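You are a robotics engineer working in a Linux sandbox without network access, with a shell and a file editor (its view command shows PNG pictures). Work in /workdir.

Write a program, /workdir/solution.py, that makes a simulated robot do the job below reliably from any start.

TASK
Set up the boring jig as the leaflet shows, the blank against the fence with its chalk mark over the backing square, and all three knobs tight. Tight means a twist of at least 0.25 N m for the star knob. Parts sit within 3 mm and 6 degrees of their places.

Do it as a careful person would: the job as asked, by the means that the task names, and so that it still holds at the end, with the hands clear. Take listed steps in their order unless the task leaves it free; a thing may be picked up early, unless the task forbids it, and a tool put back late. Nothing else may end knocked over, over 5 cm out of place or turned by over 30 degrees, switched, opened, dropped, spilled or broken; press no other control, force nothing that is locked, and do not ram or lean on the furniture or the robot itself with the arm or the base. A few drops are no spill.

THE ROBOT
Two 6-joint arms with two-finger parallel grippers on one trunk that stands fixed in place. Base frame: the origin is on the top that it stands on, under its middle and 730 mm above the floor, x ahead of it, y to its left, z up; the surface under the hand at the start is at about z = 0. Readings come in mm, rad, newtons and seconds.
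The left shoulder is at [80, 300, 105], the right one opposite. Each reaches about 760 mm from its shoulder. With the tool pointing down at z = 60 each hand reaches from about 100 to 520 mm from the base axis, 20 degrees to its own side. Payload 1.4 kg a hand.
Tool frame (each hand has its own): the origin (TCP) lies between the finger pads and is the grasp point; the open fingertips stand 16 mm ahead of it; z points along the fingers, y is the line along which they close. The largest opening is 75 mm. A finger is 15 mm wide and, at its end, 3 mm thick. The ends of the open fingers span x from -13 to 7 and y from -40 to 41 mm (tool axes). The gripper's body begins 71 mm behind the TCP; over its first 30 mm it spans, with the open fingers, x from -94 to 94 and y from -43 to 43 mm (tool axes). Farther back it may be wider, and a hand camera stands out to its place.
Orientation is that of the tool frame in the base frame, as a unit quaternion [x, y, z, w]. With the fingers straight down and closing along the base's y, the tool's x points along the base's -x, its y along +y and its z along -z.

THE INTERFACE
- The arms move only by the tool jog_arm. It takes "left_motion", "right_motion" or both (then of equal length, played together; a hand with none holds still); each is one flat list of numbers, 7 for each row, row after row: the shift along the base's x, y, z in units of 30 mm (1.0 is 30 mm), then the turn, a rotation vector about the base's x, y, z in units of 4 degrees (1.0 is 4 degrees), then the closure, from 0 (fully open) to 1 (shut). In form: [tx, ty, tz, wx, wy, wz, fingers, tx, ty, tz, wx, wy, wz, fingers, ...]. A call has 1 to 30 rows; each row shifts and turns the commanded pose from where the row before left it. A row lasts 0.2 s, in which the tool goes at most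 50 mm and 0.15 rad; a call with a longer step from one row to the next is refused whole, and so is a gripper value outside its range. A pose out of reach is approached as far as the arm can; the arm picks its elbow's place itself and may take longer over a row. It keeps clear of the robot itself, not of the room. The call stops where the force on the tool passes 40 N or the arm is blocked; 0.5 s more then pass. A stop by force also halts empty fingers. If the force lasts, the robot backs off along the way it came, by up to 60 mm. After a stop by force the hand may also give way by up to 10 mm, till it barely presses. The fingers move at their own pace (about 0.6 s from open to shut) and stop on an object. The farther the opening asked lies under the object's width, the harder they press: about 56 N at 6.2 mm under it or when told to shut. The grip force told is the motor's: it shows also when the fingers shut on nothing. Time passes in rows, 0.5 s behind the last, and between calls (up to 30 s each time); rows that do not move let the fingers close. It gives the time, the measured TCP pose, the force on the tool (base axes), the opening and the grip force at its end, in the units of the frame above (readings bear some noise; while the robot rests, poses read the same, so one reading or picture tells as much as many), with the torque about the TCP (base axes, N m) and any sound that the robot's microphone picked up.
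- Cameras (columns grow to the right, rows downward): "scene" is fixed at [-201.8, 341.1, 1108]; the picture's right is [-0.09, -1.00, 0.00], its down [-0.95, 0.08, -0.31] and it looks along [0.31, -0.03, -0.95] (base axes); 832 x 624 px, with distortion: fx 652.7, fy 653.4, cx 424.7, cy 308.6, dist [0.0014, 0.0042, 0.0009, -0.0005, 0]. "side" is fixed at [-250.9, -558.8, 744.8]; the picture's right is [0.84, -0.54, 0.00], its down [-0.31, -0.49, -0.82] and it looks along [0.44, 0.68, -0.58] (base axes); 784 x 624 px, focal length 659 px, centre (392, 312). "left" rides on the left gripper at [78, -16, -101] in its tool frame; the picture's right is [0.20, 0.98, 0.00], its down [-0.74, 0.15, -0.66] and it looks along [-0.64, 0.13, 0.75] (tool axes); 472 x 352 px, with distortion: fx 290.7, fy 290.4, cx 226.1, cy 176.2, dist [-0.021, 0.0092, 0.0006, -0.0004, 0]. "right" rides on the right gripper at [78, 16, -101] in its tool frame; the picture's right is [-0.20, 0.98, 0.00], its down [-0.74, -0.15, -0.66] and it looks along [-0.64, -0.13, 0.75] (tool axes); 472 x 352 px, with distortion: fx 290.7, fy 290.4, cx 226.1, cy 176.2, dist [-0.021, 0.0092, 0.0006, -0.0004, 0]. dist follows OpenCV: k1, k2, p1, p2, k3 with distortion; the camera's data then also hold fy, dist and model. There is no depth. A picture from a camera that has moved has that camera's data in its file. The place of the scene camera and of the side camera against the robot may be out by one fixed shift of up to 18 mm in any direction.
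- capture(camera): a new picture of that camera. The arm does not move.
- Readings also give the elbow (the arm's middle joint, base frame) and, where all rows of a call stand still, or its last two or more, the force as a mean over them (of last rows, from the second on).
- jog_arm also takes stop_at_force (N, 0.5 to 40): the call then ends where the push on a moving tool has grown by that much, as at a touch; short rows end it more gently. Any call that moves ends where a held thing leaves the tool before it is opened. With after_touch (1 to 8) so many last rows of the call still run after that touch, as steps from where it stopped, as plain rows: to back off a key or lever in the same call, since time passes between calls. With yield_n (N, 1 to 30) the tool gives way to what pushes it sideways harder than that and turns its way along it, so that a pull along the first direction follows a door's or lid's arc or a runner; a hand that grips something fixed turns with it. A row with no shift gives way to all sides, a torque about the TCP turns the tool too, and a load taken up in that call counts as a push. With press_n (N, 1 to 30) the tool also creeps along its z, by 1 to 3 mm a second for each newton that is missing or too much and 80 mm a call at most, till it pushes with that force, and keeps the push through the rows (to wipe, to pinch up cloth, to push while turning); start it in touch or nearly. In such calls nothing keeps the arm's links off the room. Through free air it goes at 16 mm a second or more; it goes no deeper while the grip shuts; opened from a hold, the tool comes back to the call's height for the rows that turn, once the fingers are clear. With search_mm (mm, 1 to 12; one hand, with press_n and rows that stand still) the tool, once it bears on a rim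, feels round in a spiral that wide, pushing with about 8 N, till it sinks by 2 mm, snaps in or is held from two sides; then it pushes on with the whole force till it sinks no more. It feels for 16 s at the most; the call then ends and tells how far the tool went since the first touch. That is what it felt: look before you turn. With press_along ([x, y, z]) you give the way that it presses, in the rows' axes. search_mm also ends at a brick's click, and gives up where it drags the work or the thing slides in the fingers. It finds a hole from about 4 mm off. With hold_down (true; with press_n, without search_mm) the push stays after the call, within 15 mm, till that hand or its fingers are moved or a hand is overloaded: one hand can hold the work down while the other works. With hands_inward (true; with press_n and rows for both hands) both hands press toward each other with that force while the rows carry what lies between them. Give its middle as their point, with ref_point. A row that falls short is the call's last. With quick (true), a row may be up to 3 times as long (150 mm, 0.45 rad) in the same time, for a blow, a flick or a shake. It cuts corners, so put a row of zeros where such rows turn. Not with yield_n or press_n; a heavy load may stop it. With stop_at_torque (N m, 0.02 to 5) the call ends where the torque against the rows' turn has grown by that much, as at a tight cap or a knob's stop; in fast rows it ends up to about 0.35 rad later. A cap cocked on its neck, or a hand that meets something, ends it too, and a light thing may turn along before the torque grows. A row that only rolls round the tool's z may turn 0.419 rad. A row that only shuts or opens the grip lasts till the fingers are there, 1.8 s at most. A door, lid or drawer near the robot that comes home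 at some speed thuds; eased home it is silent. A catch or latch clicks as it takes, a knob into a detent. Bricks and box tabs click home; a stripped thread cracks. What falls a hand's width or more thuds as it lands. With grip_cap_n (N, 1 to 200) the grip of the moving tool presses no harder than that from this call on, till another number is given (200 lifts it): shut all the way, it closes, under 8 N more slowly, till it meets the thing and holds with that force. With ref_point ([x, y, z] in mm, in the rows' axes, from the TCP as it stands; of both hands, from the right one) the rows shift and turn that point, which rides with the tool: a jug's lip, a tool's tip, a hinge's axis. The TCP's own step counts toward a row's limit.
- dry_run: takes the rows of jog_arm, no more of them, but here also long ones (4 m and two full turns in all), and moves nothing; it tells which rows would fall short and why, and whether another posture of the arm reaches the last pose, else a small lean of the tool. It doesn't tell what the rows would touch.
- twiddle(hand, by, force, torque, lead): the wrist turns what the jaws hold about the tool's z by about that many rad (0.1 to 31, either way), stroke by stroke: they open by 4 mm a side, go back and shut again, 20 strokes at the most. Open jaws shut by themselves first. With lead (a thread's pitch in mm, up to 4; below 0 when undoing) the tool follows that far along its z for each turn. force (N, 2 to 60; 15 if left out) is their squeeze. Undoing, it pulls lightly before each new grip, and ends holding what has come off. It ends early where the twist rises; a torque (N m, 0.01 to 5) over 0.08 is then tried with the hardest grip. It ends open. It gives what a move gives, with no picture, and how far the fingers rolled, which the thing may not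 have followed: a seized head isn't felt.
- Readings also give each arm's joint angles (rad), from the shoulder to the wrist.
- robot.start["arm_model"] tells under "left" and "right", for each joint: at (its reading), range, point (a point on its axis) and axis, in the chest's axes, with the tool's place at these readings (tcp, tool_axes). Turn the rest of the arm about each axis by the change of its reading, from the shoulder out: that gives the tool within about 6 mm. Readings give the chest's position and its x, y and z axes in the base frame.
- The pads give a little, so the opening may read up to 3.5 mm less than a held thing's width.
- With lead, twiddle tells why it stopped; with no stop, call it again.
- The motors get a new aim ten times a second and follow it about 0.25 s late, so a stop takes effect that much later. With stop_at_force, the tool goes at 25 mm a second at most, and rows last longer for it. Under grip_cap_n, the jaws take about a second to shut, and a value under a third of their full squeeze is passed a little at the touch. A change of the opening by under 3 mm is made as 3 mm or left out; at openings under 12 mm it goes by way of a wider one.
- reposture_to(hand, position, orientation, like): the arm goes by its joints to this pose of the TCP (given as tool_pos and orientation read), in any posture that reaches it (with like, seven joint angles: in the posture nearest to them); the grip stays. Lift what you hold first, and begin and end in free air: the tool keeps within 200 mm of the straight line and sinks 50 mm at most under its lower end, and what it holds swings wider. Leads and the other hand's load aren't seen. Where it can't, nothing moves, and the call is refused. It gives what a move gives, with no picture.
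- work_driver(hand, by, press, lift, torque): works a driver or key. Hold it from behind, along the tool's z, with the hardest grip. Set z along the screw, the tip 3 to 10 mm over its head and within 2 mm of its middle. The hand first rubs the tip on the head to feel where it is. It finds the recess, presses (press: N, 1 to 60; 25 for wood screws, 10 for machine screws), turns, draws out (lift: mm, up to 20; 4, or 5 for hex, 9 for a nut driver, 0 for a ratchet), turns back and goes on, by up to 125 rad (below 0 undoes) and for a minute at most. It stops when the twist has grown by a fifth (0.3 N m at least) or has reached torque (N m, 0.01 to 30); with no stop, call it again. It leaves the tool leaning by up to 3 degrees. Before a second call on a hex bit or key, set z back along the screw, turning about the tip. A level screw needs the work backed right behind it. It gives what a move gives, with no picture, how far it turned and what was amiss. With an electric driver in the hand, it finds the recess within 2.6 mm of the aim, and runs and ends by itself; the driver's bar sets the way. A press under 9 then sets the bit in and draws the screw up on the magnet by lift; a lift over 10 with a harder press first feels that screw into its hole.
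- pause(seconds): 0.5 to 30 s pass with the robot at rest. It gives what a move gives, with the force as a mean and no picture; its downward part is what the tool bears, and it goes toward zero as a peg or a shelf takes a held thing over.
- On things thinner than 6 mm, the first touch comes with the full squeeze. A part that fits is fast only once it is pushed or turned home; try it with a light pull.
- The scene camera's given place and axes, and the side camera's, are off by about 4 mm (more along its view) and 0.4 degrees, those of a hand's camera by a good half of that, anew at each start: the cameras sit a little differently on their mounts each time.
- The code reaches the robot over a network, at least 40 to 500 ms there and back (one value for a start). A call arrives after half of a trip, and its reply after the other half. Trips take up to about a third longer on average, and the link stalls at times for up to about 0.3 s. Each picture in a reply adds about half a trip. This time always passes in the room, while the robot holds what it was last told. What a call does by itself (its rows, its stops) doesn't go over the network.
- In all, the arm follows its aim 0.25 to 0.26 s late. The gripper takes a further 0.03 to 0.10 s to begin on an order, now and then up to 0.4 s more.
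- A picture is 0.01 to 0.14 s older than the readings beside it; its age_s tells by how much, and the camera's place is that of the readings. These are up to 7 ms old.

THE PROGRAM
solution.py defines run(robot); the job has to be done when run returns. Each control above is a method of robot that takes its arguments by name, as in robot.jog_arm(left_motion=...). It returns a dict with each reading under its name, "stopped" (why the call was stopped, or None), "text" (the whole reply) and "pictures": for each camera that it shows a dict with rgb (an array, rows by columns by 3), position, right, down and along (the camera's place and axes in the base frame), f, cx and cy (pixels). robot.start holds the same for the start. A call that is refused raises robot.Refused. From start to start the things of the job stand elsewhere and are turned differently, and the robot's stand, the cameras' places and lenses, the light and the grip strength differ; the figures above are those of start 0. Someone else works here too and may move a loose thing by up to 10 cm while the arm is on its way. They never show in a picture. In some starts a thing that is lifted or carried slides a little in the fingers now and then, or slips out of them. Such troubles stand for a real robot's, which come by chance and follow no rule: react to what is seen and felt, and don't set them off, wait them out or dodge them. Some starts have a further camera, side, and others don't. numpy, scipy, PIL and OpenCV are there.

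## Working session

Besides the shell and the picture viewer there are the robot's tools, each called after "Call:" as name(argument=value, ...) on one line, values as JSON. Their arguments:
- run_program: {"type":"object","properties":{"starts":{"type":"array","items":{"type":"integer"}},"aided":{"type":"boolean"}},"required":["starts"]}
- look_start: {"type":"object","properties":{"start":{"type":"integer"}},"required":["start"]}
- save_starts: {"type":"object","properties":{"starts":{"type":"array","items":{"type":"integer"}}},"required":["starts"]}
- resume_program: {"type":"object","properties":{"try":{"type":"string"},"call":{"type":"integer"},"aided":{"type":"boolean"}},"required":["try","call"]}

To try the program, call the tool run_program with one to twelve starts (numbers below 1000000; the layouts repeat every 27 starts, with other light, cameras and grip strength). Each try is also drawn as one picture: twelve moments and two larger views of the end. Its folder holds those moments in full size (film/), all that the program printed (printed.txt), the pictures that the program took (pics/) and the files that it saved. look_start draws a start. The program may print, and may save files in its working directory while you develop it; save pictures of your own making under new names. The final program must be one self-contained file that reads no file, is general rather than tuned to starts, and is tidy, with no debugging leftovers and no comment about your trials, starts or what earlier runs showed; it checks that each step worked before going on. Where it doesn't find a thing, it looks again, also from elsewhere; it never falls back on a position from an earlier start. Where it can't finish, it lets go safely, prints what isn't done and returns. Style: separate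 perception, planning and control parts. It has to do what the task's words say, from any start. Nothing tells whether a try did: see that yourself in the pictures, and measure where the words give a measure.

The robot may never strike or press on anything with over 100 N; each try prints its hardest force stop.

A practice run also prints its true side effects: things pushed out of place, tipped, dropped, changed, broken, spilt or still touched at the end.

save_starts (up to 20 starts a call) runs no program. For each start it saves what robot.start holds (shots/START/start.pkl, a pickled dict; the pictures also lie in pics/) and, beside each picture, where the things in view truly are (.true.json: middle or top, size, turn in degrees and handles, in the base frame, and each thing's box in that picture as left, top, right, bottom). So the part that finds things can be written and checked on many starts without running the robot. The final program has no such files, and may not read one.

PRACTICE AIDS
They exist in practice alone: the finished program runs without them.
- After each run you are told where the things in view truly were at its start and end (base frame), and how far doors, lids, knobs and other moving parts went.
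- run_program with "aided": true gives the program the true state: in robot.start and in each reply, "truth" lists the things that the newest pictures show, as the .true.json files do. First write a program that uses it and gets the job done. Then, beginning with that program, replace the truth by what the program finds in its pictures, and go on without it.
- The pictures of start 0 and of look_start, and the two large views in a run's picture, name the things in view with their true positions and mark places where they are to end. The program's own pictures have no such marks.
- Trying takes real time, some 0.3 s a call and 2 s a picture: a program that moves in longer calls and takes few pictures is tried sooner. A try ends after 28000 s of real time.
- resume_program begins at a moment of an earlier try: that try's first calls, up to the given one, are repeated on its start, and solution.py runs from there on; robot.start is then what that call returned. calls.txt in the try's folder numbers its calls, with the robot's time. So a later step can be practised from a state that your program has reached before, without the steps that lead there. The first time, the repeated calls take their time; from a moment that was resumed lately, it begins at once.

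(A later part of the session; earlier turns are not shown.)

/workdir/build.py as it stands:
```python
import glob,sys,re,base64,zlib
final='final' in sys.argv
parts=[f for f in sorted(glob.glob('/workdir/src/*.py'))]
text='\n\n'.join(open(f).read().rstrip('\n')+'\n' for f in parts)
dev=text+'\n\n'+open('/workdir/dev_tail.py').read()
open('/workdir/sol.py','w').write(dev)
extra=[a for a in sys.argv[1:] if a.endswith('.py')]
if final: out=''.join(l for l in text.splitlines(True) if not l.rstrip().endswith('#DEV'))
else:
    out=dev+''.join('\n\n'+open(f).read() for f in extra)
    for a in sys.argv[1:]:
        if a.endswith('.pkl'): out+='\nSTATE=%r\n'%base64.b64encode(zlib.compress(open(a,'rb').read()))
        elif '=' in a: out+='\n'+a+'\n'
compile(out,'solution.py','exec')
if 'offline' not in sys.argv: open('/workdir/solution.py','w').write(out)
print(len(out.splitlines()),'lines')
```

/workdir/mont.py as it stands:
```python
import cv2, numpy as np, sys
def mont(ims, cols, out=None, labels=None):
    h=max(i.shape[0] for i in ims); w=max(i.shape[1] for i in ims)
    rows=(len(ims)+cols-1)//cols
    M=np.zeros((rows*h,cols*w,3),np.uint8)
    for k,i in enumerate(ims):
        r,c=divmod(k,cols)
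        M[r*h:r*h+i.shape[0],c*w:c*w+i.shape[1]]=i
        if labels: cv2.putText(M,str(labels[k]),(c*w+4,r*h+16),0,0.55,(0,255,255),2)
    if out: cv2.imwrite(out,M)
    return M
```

```bash
cd /workdir; grep -v "travel\|calibrat\|dry run\|^[lr]" runs/014_start24/log.txt | sed 's/np.float64//g' | cut -c1-130; grep -n "travel" runs/014_start12/log.txt | sed -n 12,20p; python3 - <<'E'
import cv2,glob
from mont import mont
f=sorted(glob.glob('runs/014_start12/o_00[5-7]*'))
mont([cv2.imread(x) for x in f[:6]],3,'v/a.png',[x[-16:] for x in f])
E
```

```text
0/0 leaflet 0.83 0.78 [589.48 328.94 137.84  47.23 -45.83 -79.39]
18/50 mount 0.83 [ 4.17  0.01 -0.36  0.24  0.15 -0.1 ]
18/50 survey [('base', 282, 347, 36, 1.0), ('aflet', 596, 324, 137, 1.0), ('board', 372, 635, 7, 0.86), ('fence', 423, 367, 14, 0.
18/50 STEP backing square
18/50  plan left 0 1.14 65 True
21/62   refine backing square 0.29 69 [-1.15  0.82 -1.03 -0.03 -0.04  2.92]
21/62   examine backing square [((0.47), (0.32), (0.56))] [-4.53  8.59 -1.77 -0.04 -0.03 -0.5 ]
21/62   examine backing square [((0.47), (0.32), (0.56)), ((0.22), (0.42), (0.2)), ((0.15), (0.29), (0.2))] [-4.53  8.59 -1.77 -0.
21/62 TROUBLE the backing square is not where it was
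23/67   search []
25/74   examine backing square [((1.03), (0.6), (0.8))] [ 0.95 -1.39 -2.27 -0.08 -0.01 -0.55]
41/74  plan left 0 2.27 59 True
43/81   refine backing square 0.58 190 [-0.16 -0.05  0.25 -0.45 -0.11 -0.14]
45/85     settle [ 0.82  0.32 -0.55] [0. 0. 0. 0. 0. 0.]
46/88     at grasp [0.16 0.14 0.25] [-0.1 -0.2 -0.3]
47/89     gripped 48.9 50 55.5
51/100   in hand 0.75 133 [ 0.02 -0.11 -1.19  0.39  1.62 -0.34]
51/100   base True 0.78 434 [-0.17  0.28  0.01  0.2   0.05  0.01]
52/102     settle [ 1.08 -0.1  -0.1 ] [-0.13 -0.01  0.1  -0.1   0.01 -0.2 ]
53/104     settle [ 0.23 -0.46  0.34] [ 0.01  0.08  0.   -0.13  0.13  0.05]
54/104   in hand 0.66 134 [-1.09  0.35  2.1   0.18 -3.32  0.02]
54/104   base True 0.76 436 [-0.17  0.01  0.19  0.17  0.09  0.06]
54/104     lined up [-0.45  1.62  0.44] [ 3.44 -0.05 -0.05]
55/107     settle [ 0.16 -0.02  0.1 ] [ 0.03 -0.01  0.05 -0.18  0.02  0.02]
56/107   in hand 0.77 133 [ 1.15 -0.4  -2.22 -0.01  3.32  0.03]
56/107   base True 0.76 442 [ 0.04 -0.41  0.06  0.21  0.08 -0.1 ]
56/107     lined up [ 0.16 -0.6   5.07] [-3.19  0.04  0.15]
57/110     settle [-0.44  0.5  -0.34] [-0.03  0.06 -0.01 -0.13 -0.09 -0.03]
58/112     settle [ 0.27 -0.09  0.02] [-0.02 -0.07  0.14 -0.25  0.08  0.11]
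59/114     entry [ 0.19  0.35 -0.96] [ 0.8 -0.3 -0.2]
60/117     lowered [ 0.84  0.34 -0.12] [1.  0.5 1.3]
64/121   base True 0.77 555 [ 0.36 -0.03 -0.16  0.2   0.1  -0.05]
64/121   refine backing square 0.71 140 [ 0.36 -1.77  2.9   0.5  -0.07 -0.01]
64/121 STEP fence
66/126   examine fence [((1.18), (0.74), (0.84))] [ 1.05  1.1  -2.11  0.01 -0.04  0.03]
66/126   examine knob board [((0.36), (0.22), (0.65)), ((0.3), (0.19), (0.62))] [ 12.88  -5.05  14.3    0.03  -0.03 -93.54]
66/126  plan left 16 0.24 55 True
68/130   refine fence 0.85 314 [-0.4   1.6   0.34 -0.01  0.03  0.1 ]
70/134     settle [-0.43  0.05 -0.95] [-0.02  0.01  0.06 -0.2   0.05  0.17]
71/137     at grasp [ 0.16  0.23 -0.32] [-2.  -1.1  0.1]
72/138     gripped 39.7 40 55.6
75/143   in hand 0.71 223 [-0.02  0.25  0.72  0.15 -0.27  0.05]
75/143   base True 0.65 360 [-0.41  0.77  0.06  0.12  0.03  0.13]
76/146     settle [1.72 0.3  2.23] [-0.03  0.2  -0.05 -0.03  0.06  0.14]
77/148     settle [ 0.08 -0.87  2.69] [-0.06 -0.17 -0.03 -0.39 -0.   -0.  ]
78/148   in hand 0.74 220 [ 0.22  0.03 -0.08 -0.11 -0.02  0.03]
78/148   base True 0.67 349 [ 0.01 -0.    0.04  0.2  -0.09 -0.03]
78/148     lined up [-0.13  0.8   0.19] [-0.15  0.48  0.24]
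79/151     settle [ 0.48 -0.3   0.34] [ 0.07 -0.36 -0.25 -0.13  0.02  0.09]
80/153     settle [ 0.37 -0.32  0.15] [ 0.15 -0.3  -0.37 -0.07  0.06  0.1 ]
81/155     entry [0.02 0.51 1.03] [-0.6 -0.4 -1.4]
82/159     lowered [-0.16  1.   -0.74] [-1.1 -0.8 -2.7]
86/163   base True 0.68 501 [ 0.13 -0.17  0.14  0.18 -0.06 -0.21]
86/163   refine fence 0.73 306 [-0.34  0.26 -0.61  0.14  0.27  0.12]
86/163 STEP left washer
88/168   examine washer [((0.73), (0.71), (0.39)), ((0.65), (0.6), (0.41)), ((0.12), (0.14), (0.33))] [ 0.64  1.15 -0.3   0.01  0.
88/168   examine knob board [((0.15), (0.17), (0.51)), ((0.09), (0.08), (0.45))] [ 0.55  1.56 12.82 -0.   -0.01  5.56]
88/168   examine washer [((0.72), (0.79), (0.35)), ((0.69), (0.76), (0.35)), ((0.41), (0.5), (0.32))] [ 0.28  3.25 -6.26  0.01 -0.
88/168  plan left 0 2.97 39 True
91/179   refine washer 0.63 103 [-0.04 -0.05  0.56 -0.01 -0.02  2.26]
93/182     settle [-1.46 -1.84 -4.53] [ 0.19 -0.24 -0.46 -0.03  0.04  0.08]
94/185     settle [-2.27 -1.23 -3.77] [ 0.16 -0.4  -0.06 -0.43 -0.07  0.  ]
95/187     at grasp [-1.7  -0.94 -2.97] [-1.1 -1.2 -0.3]
96/188     gripped 0.0 24 43.2
98/191 TROUBLE the fingers did not close on the washer
101/195   examine washer [((0.68), (0.68), (0.39)), ((0.59), (0.55), (0.41)), ((0.28), (0.33), (0.33))] [ 0.11 -0.23 -0.16 -0.    
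101/195   examine knob board [((0.33), (0.24), (0.53)), ((0.32), (0.2), (0.63))] [-12.84  12.45  12.25   0.16  -0.06  -0.6 ]
101/195   examine washer [((0.56), (0.64), (0.34)), ((0.49), (0.49), (0.38)), ((0.12), (0.12), (0.36))] [ 0.25 -2.21  6.1  -0.02  
101/195  plan left 0 2.98 39 True
103/199   refine washer 0.61 103 [ 0.1   0.23  0.39 -0.    0.02  2.8 ]
105/203     settle [-1.14 -1.38  0.08] [ 0.07 -0.4   0.34 -0.58 -0.11 -0.08]
106/206     settle [-0.27 -0.28  1.18] [ 0.09 -0.54  0.58 -0.51 -0.05  0.14]
107/208     at grasp [-0.07  0.11 -1.64] [ 0.9  0.8 -0.1]
108/209     gripped 0.0 24 42.9
110/212 TROUBLE the fingers did not close on the washer
113/216   examine washer [((0.68), (0.69), (0.38)), ((0.58), (0.56), (0.39)), ((0.27), (0.31), (0.33))] [ 0.58 -0.85 -0.67  0.01 -
113/216   examine knob board [((0.8), (0.51), (0.61)), ((0.32), (0.22), (0.55))] [-2.38  3.69  1.39  0.02 -0.04 -0.38]
113/216   examine washer [((0.53), (0.65), (0.32)), ((0.52), (0.58), (0.35)), ((0.33), (0.35), (0.36))] [  0.28  -0.72   0.08  -0.
113/216  plan left 0 2.97 39 True
115/220   refine washer 0.62 103 [-1.27  1.29  0.73 -0.02 -0.    2.66]
117/224     settle [-0.59 -0.16 -4.35] [ 0.08 -0.57  0.45 -0.3  -0.07  0.08]
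118/226     settle [-0.46 -0.24 -1.28] [ 0.06 -0.59  0.85 -0.7  -0.04  0.09]
119/229     at grasp [ 0.12  0.21 -1.68] [-3.2 -1.9 -1.2]
120/230     gripped 0.0 24 43.5
122/233 TROUBLE the fingers did not close on the washer
125/237   examine washer [((0.69), (0.7), (0.38)), ((0.65), (0.63), (0.4)), ((0.24), (0.29), (0.32))] [-0.15 -0.89 -0.65  0.02 -0.
125/237   examine knob board [((0.83), (0.52), (0.61)), ((0.52), (0.36), (0.56))] [-1.5   0.72  0.27 -0.01  0.01  0.32]
125/237   examine washer [((0.55), (0.67), (0.32)), ((0.31), (0.34), (0.35)), ((0.29), (0.3), (0.37))] [-1.26  0.7  -0.07  0.01 -0
125/237  plan left 0 2.96 39 True
127/241   refine washer 0.62 103 [ 0.08  0.06  0.53 -0.02 -0.02  2.57]
129/245     settle [ 0.29 -0.74 -0.5 ] [ 0.01 -0.44  0.76 -0.58 -0.16  0.11]
130/248     at grasp [0.11 0.37 0.73] [-1.3 -0.9 -1.3]
131/249     gripped 22.4 24 56.3
134/254   in hand 0.55 71 [-3.68  0.2   4.65  0.1   0.4   0.01]
134/254   base True 0.71 291 [-0.21 -0.59 -0.37  0.11  0.06  0.1 ]
135/257     settle [0.81 0.38 1.31] [ 0.08 -0.61  1.14 -0.84 -0.13  0.17]
136/259     settle [ 0.49 -0.07  0.79] [ 0.   -0.46  0.74 -0.56 -0.26  0.11]
137/259   in hand 0.55 70 [-2.26  0.51  1.88  0.1   5.91  0.  ]
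137/259   base True 0.73 296 [-0.05 -0.21  0.18  0.11  0.04  0.04]
137/259     lined up [ 0.56 -1.77  0.15] [5.55 1.57 0.11]
138/262     settle [-0.04  1.01 -0.2 ] [ 0.09 -0.4   0.55 -0.42 -0.15  0.17]
139/264     settle [-0.32 -0.42 -0.44] [-0.09 -0.32  0.48 -0.4  -0.28 -0.05]
140/264   in hand 0.53 68 [ 3.55 -0.6  -3.96  0.09 -3.71  0.01]
140/264   base True 0.72 305 [ 0.05 -0.04  0.27  0.05 -0.03  0.18]
140/264     lined up [-1.02  3.97  6.76] [-3.56 -0.76 -0.19]
141/267     settle [ 0.47 -0.43  0.56] [-0.07 -0.42  0.67 -0.53 -0.29  0.01]
142/269     settle [ 0.06 -0.19 -0.42] [ 0.07 -0.35  0.51 -0.4  -0.17  0.11]
143/269   in hand 0.55 71 [-1.36  0.19  2.13  0.08 -1.87  0.  ]
143/269   base True 0.72 296 [ 0.28 -0.06 -0.25  0.07 -0.03  0.08]
143/269     lined up [ 0.04 -0.95  1.54] [-1.72 -0.41  0.22]
144/272     settle [0.23 0.12 0.22] [ 0.05 -0.33  0.54 -0.41 -0.26  0.  ]
145/274     entry [-0.16 -0.33  0.11] [ 0.5 -0.7 -0.9]
146/277     lowered [0.34 0.03 6.22] [-0.4 -0.2  4.1]
148/279   in hand 0.55 72 [-0.89  0.17  1.38  0.04 -1.21  0.01]
148/279   base True 0.73 297 [-0.18 -0.16  0.02  0.12 -0.   -0.03]
149/282     settle [-0.8   0.2  -0.35] [ 0.09 -0.35  0.54 -0.48 -0.17  0.18]
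150/284     settle [0.31 0.19 0.71] [ 0.08 -0.48  0.78 -0.62 -0.07  0.15]
151/284   in hand 0.53 72 [-2.19  0.42  1.8   0.11  5.99 -0.  ]
151/284   base True 0.72 288 [ 0.22 -0.19 -0.02  0.09 -0.03  0.05]
151/284     lined up [ 0.63 -2.01  0.52] [ 5.94  1.64 -0.1 ]
152/287     settle [ 0.17 -0.22 -0.51] [ 0.03 -0.37  0.51 -0.4  -0.16  0.13]
153/287   in hand 0.52 69 [ 1.63 -0.25 -2.52  0.14  2.18 -0.02]
153/287   base True 0.72 307 [-0.17  0.45 -0.09  0.09 -0.05 -0.04]
153/287     lined up [-0.89  1.67  5.9 ] [2.27 0.67 0.19]
154/290     settle [-0.7  -0.33 -0.91] [ 0.   -0.26  0.46 -0.33 -0.27  0.03]
155/292     settle [ 0.2   0.16 -0.57] [ 0.03 -0.31  0.65 -0.42 -0.21  0.09]
156/292   in hand 0.55 68 [ 3.27 -0.65 -3.41 -0.01 -4.72  0.  ]
156/292   base True 0.74 310 [ 0.17 -0.43  0.29  0.06  0.03  0.02]
156/292     lined up [-1.88  3.58  6.35] [-4.52 -1.31 -0.05]
157/295     settle [0.13 0.3  0.74] [ 0.02 -0.26  0.7  -0.5  -0.22  0.07]
158/297     settle [1.02 0.28 0.19] [ 0.04 -0.33  0.67 -0.52 -0.13  0.12]
159/300     entry [ 0.04 -0.25 -1.05] [-0.6 -0.3 -0.5]
160/302     lowered [ 0.77  0.25 -0.13] [ 0.2  0.  -0.8]
164/306   base True 0.62 245 [-0.26  0.33 -0.17  0.    0.04  0.02]
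164/306   refine washer 0.58 74 [ 1.29 -0.37 -2.11 -1.66 -1.13  2.17]
164/306 STEP right washer
166/310   examine washer [((0.9), (0.71), (0.49)), ((0.84), (0.64), (0.5)), ((0.33), (0.3), (0.42))] [ 0.27 -0.2  -0.12  0.    0.0
166/310   examine knob board [((0.44), (0.26), (0.64)), ((0.13), (0.11), (0.48))] [ 5.86 -2.19 -4.11  0.11 -0.02 -1.39]
166/310   examine star knob [((1.16), (0.68), (0.66)), ((0.57), (0.36), (0.61))] [ 1.38 -0.76 -2.   -8.39  6.85  2.51]
166/310  plan left 0 3.13 39 True
169/322   refine washer 0.6 103 [ 1.65 -0.06  0.62  0.01  0.04  2.72]
171/326     settle [-0.53 -0.83 -0.5 ] [ 0.03 -0.31  0.62 -0.64 -0.18  0.1 ]
172/328     settle [-0.75 -0.16 -1.98] [ 0.1  -0.16  0.37 -0.28 -0.01  0.12]
173/331     at grasp [-0.73 -0.27  1.13] [5.1 7.  2.1]
174/332     gripped 22.7 24 56.4
177/339   in hand 0.55 72 [-3.56  0.25  4.25  0.2  -0.34  0.02]
177/339   base True 0.68 341 [ 0.19  0.67 -0.14 -0.1  -0.01 -0.12]
178/342     settle [ 1.03 -1.77  1.04] [ 0.08 -0.23  0.77 -0.56  0.06  0.05]
179/344     settle [-0.07 -0.55  0.74] [ 0.28  0.07  0.37 -0.26 -0.    0.25]
180/344   in hand 0.51 70 [ 2.18 -0.21 -3.22  0.26  2.61  0.02]
180/344   base True 0.69 331 [-0.03  0.27  0.04 -0.16 -0.04  0.01]
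180/344     lined up [ 0.05 -2.05  5.31] [-2.67 -0.07 -0.1 ]
181/347     settle [ 0.55  0.42 -0.04] [ 0.41 -0.04  0.35 -0.24  0.1   0.36]
182/349     settle [ 0.16 -0.24  0.03] [ 0.33  0.04  0.28 -0.22  0.06  0.39]
183/349   in hand 0.55 70 [-0.65  0.07  1.03  0.26 -1.01 -0.01]
183/349   base True 0.7 334 [-0.03 -0.29  0.07 -0.1  -0.02 -0.05]
183/349     lined up [-0.09  1.28  2.01] [ 0.93 -0.3   0.09]
184/352     settle [0.04 0.09 0.33] [ 0.37  0.09  0.22 -0.19  0.08  0.42]
185/352   in hand 0.55 70 [-0.1   0.02  0.11  0.22  0.15  0.02]
185/352   base True 0.69 338 [ 0.27 -0.3  -0.07 -0.14 -0.03 -0.13]
185/352     lined up [-0.21  0.34  2.55] [-0.18 -0.09  0.17]
186/355     settle [-0.27 -0.14 -0.31] [ 0.39  0.02  0.23 -0.22  0.14  0.38]
187/357     entry [ 0.22 -0.04 -0.1 ] [1.  0.3 0.2]
188/360     lowered [-0.21  1.01 -1.23] [-1.  -0.6 -0.1]
192/364   base True 0.71 443 [-0.43  0.23  0.1  -0.11 -0.01 -0.08]
192/364   refine washer 0.0 0 [-0.37  2.28 -4.18  2.23  0.3  -0.04]
192/364 STEP left star knob
194/369   examine star knob [((0.83), (0.61), (0.53)), ((0.76), (0.56), (0.52)), ((0.45), (0.33), (0.52))] [ 1.43  1.27 -2.64  0.6
194/369   examine knob board [((0.19), (0.14), (0.52)), ((0.17), (0.13), (0.51))] [ 11.78 -10.07  -3.47   0.02   0.02   3.52]
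194/369   examine star knob [((0.91), (0.63), (0.56)), ((0.33), (0.25), (0.51))] [-1.23  1.33  0.65 -0.49 -0.37 -1.15]
194/369  plan left -12 0.94 53 True
196/376   refine star knob 0.47 247 [-0.36  0.08  0.    0.19  0.92 -0.71]
198/380     settle [-2.8   0.88 -1.13] [ 0.38 -0.    0.31 -0.28  0.08  0.3 ]
199/382     settle [-0.61  0.16  1.09] [ 0.17 -0.17  0.71 -0.44  0.14  0.18]
200/384     at grasp [ 0.45 -0.55  2.07] [ 1.   0.7 -0.1]
201/386     gripped 36.7 38 56.2
204/391   in hand 0.63 154 [-0.11  0.04  1.26  0.44  3.05 -0.21]
204/391   base True 0.79 574 [-0.06  0.41 -0.03  0.11 -0.18  0.07]
205/394     settle [1.12 0.08 2.25] [ 0.11 -0.36  0.89 -0.51  0.1   0.13]
206/396     settle [ 0.1  -0.49  0.57] [ 0.17 -0.34  0.53 -0.3   0.04  0.1 ]
207/396   in hand 0.63 154 [-0.08  0.    0.15  0.22  0.07  0.05]
207/396   base True 0.8 535 [ 0.65 -0.99  0.14  0.01 -0.14  0.03]
207/396     lined up [-0.9   1.5   2.35] [ 0.38 -0.26  0.13]
208/399     settle [ 0.11 -0.05  0.02] [ 0.21 -0.29  0.39 -0.11  0.    0.06]
209/399   in hand 0.63 170 [ 0.02  0.   -0.03  0.15 -0.    0.09]
209/399   base True 0.8 556 [-0.39  0.57 -0.24  0.05 -0.09  0.09]
209/399     lined up [ 0.34 -0.54  3.23] [ 0.2  -0.02 -0.28]
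209/399 exit
54:42/90     travel 2 [ 0.04 -0.41 -0.34]
59:50/108     travel 30 [ 0.47 -0.58 -0.92]
97:71/163     travel 6 [-2.1   3.45  2.56]
103:73/171     travel 21 [-0.03  2.35 -9.95]
112:82/189     travel 5 [-6.74  9.73 12.82]
118:84/196     travel 15 [ 2.18  1.68 -5.83]
127:94/219     travel 10 [-1.91 -0.62  0.86]
131:96/226     travel 20 [-1.12  0.1  -1.12]
134:99/236     travel 14 [-0.82 -0.58 -1.15]
```

View /workdir/v/a.png

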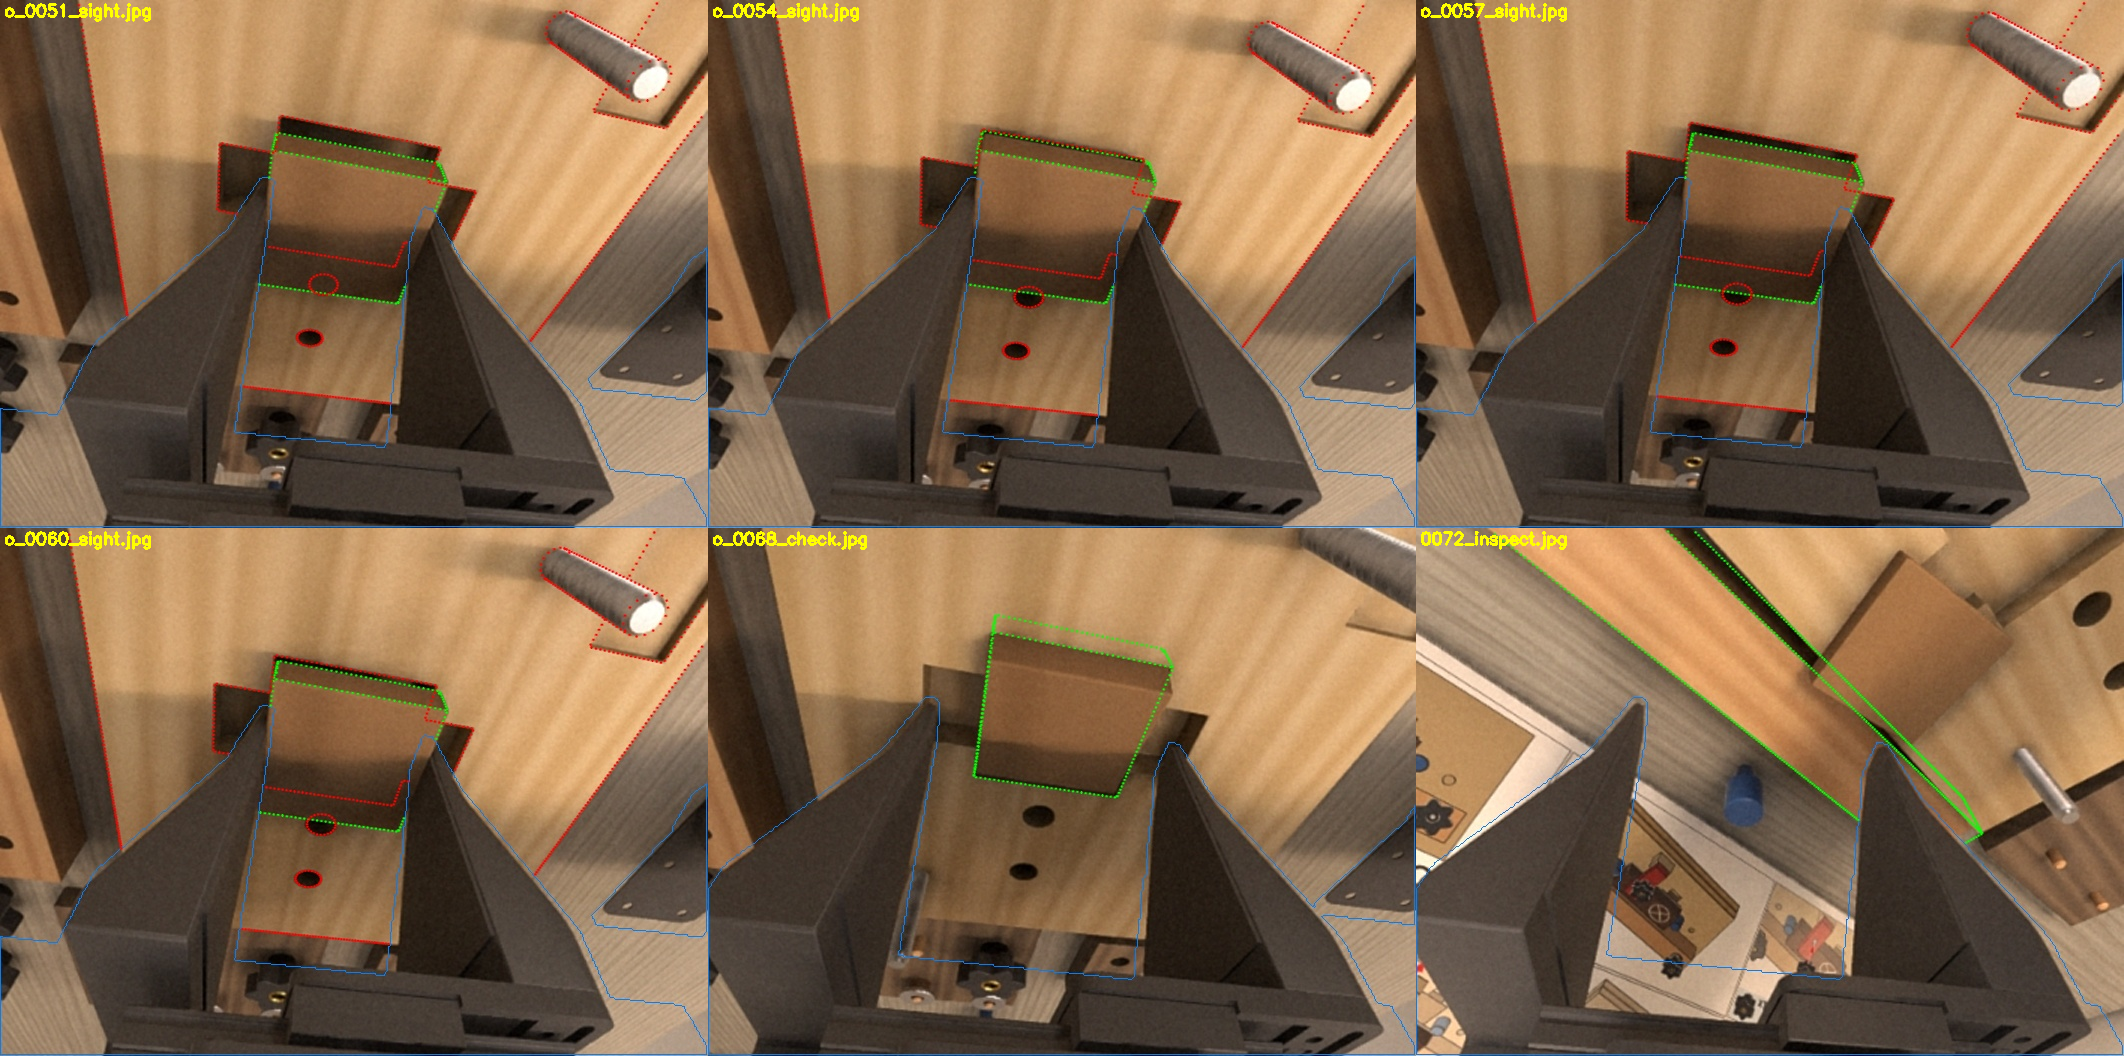

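```bash
cd /workdir && ls && wc -l src/*.py dev_tail.py build.py
```

```text
build.py
cal1.pkl
cal1.py
cal2.pkl
cal2.py
cal3.py
cal4.py
col1.py
det_scene_0.pkl
det_scene_20.pkl
dev_tail.py
dim.pkl
fin1.py
fin2.py
gr1.py
kin.py
mont.py
o1.txt
o2.txt
pics
runs
shots
sol.py
solution.py
src
start0
t1.py
t_cal.py
t_col.py
t_det.py
t_det2.py
t_dim.py
t_dim2.py
t_dry.py
t_dry2.py
t_edge.py
t_fine.py
t_leaf.py
t_nb.py
t_plan.py
t_q.py
t_rob.py
t_scene.py
t_tri.py
v
vis.py
x1.py
x2.py
x3.py
   13 src/0_head.py
  138 src/1_geometry.py
  112 src/2_robot.py
  169 src/3_things.py
  166 src/4_vision.py
  188 src/5_search.py
  108 src/6_calibration.py
  243 src/7_eyes.py
  360 src/8_planning.py
  134 src/9_arm.py
  208 src/A_skills.py
  100 src/B_job.py
   59 dev_tail.py
   16 build.py
 2014 total
```

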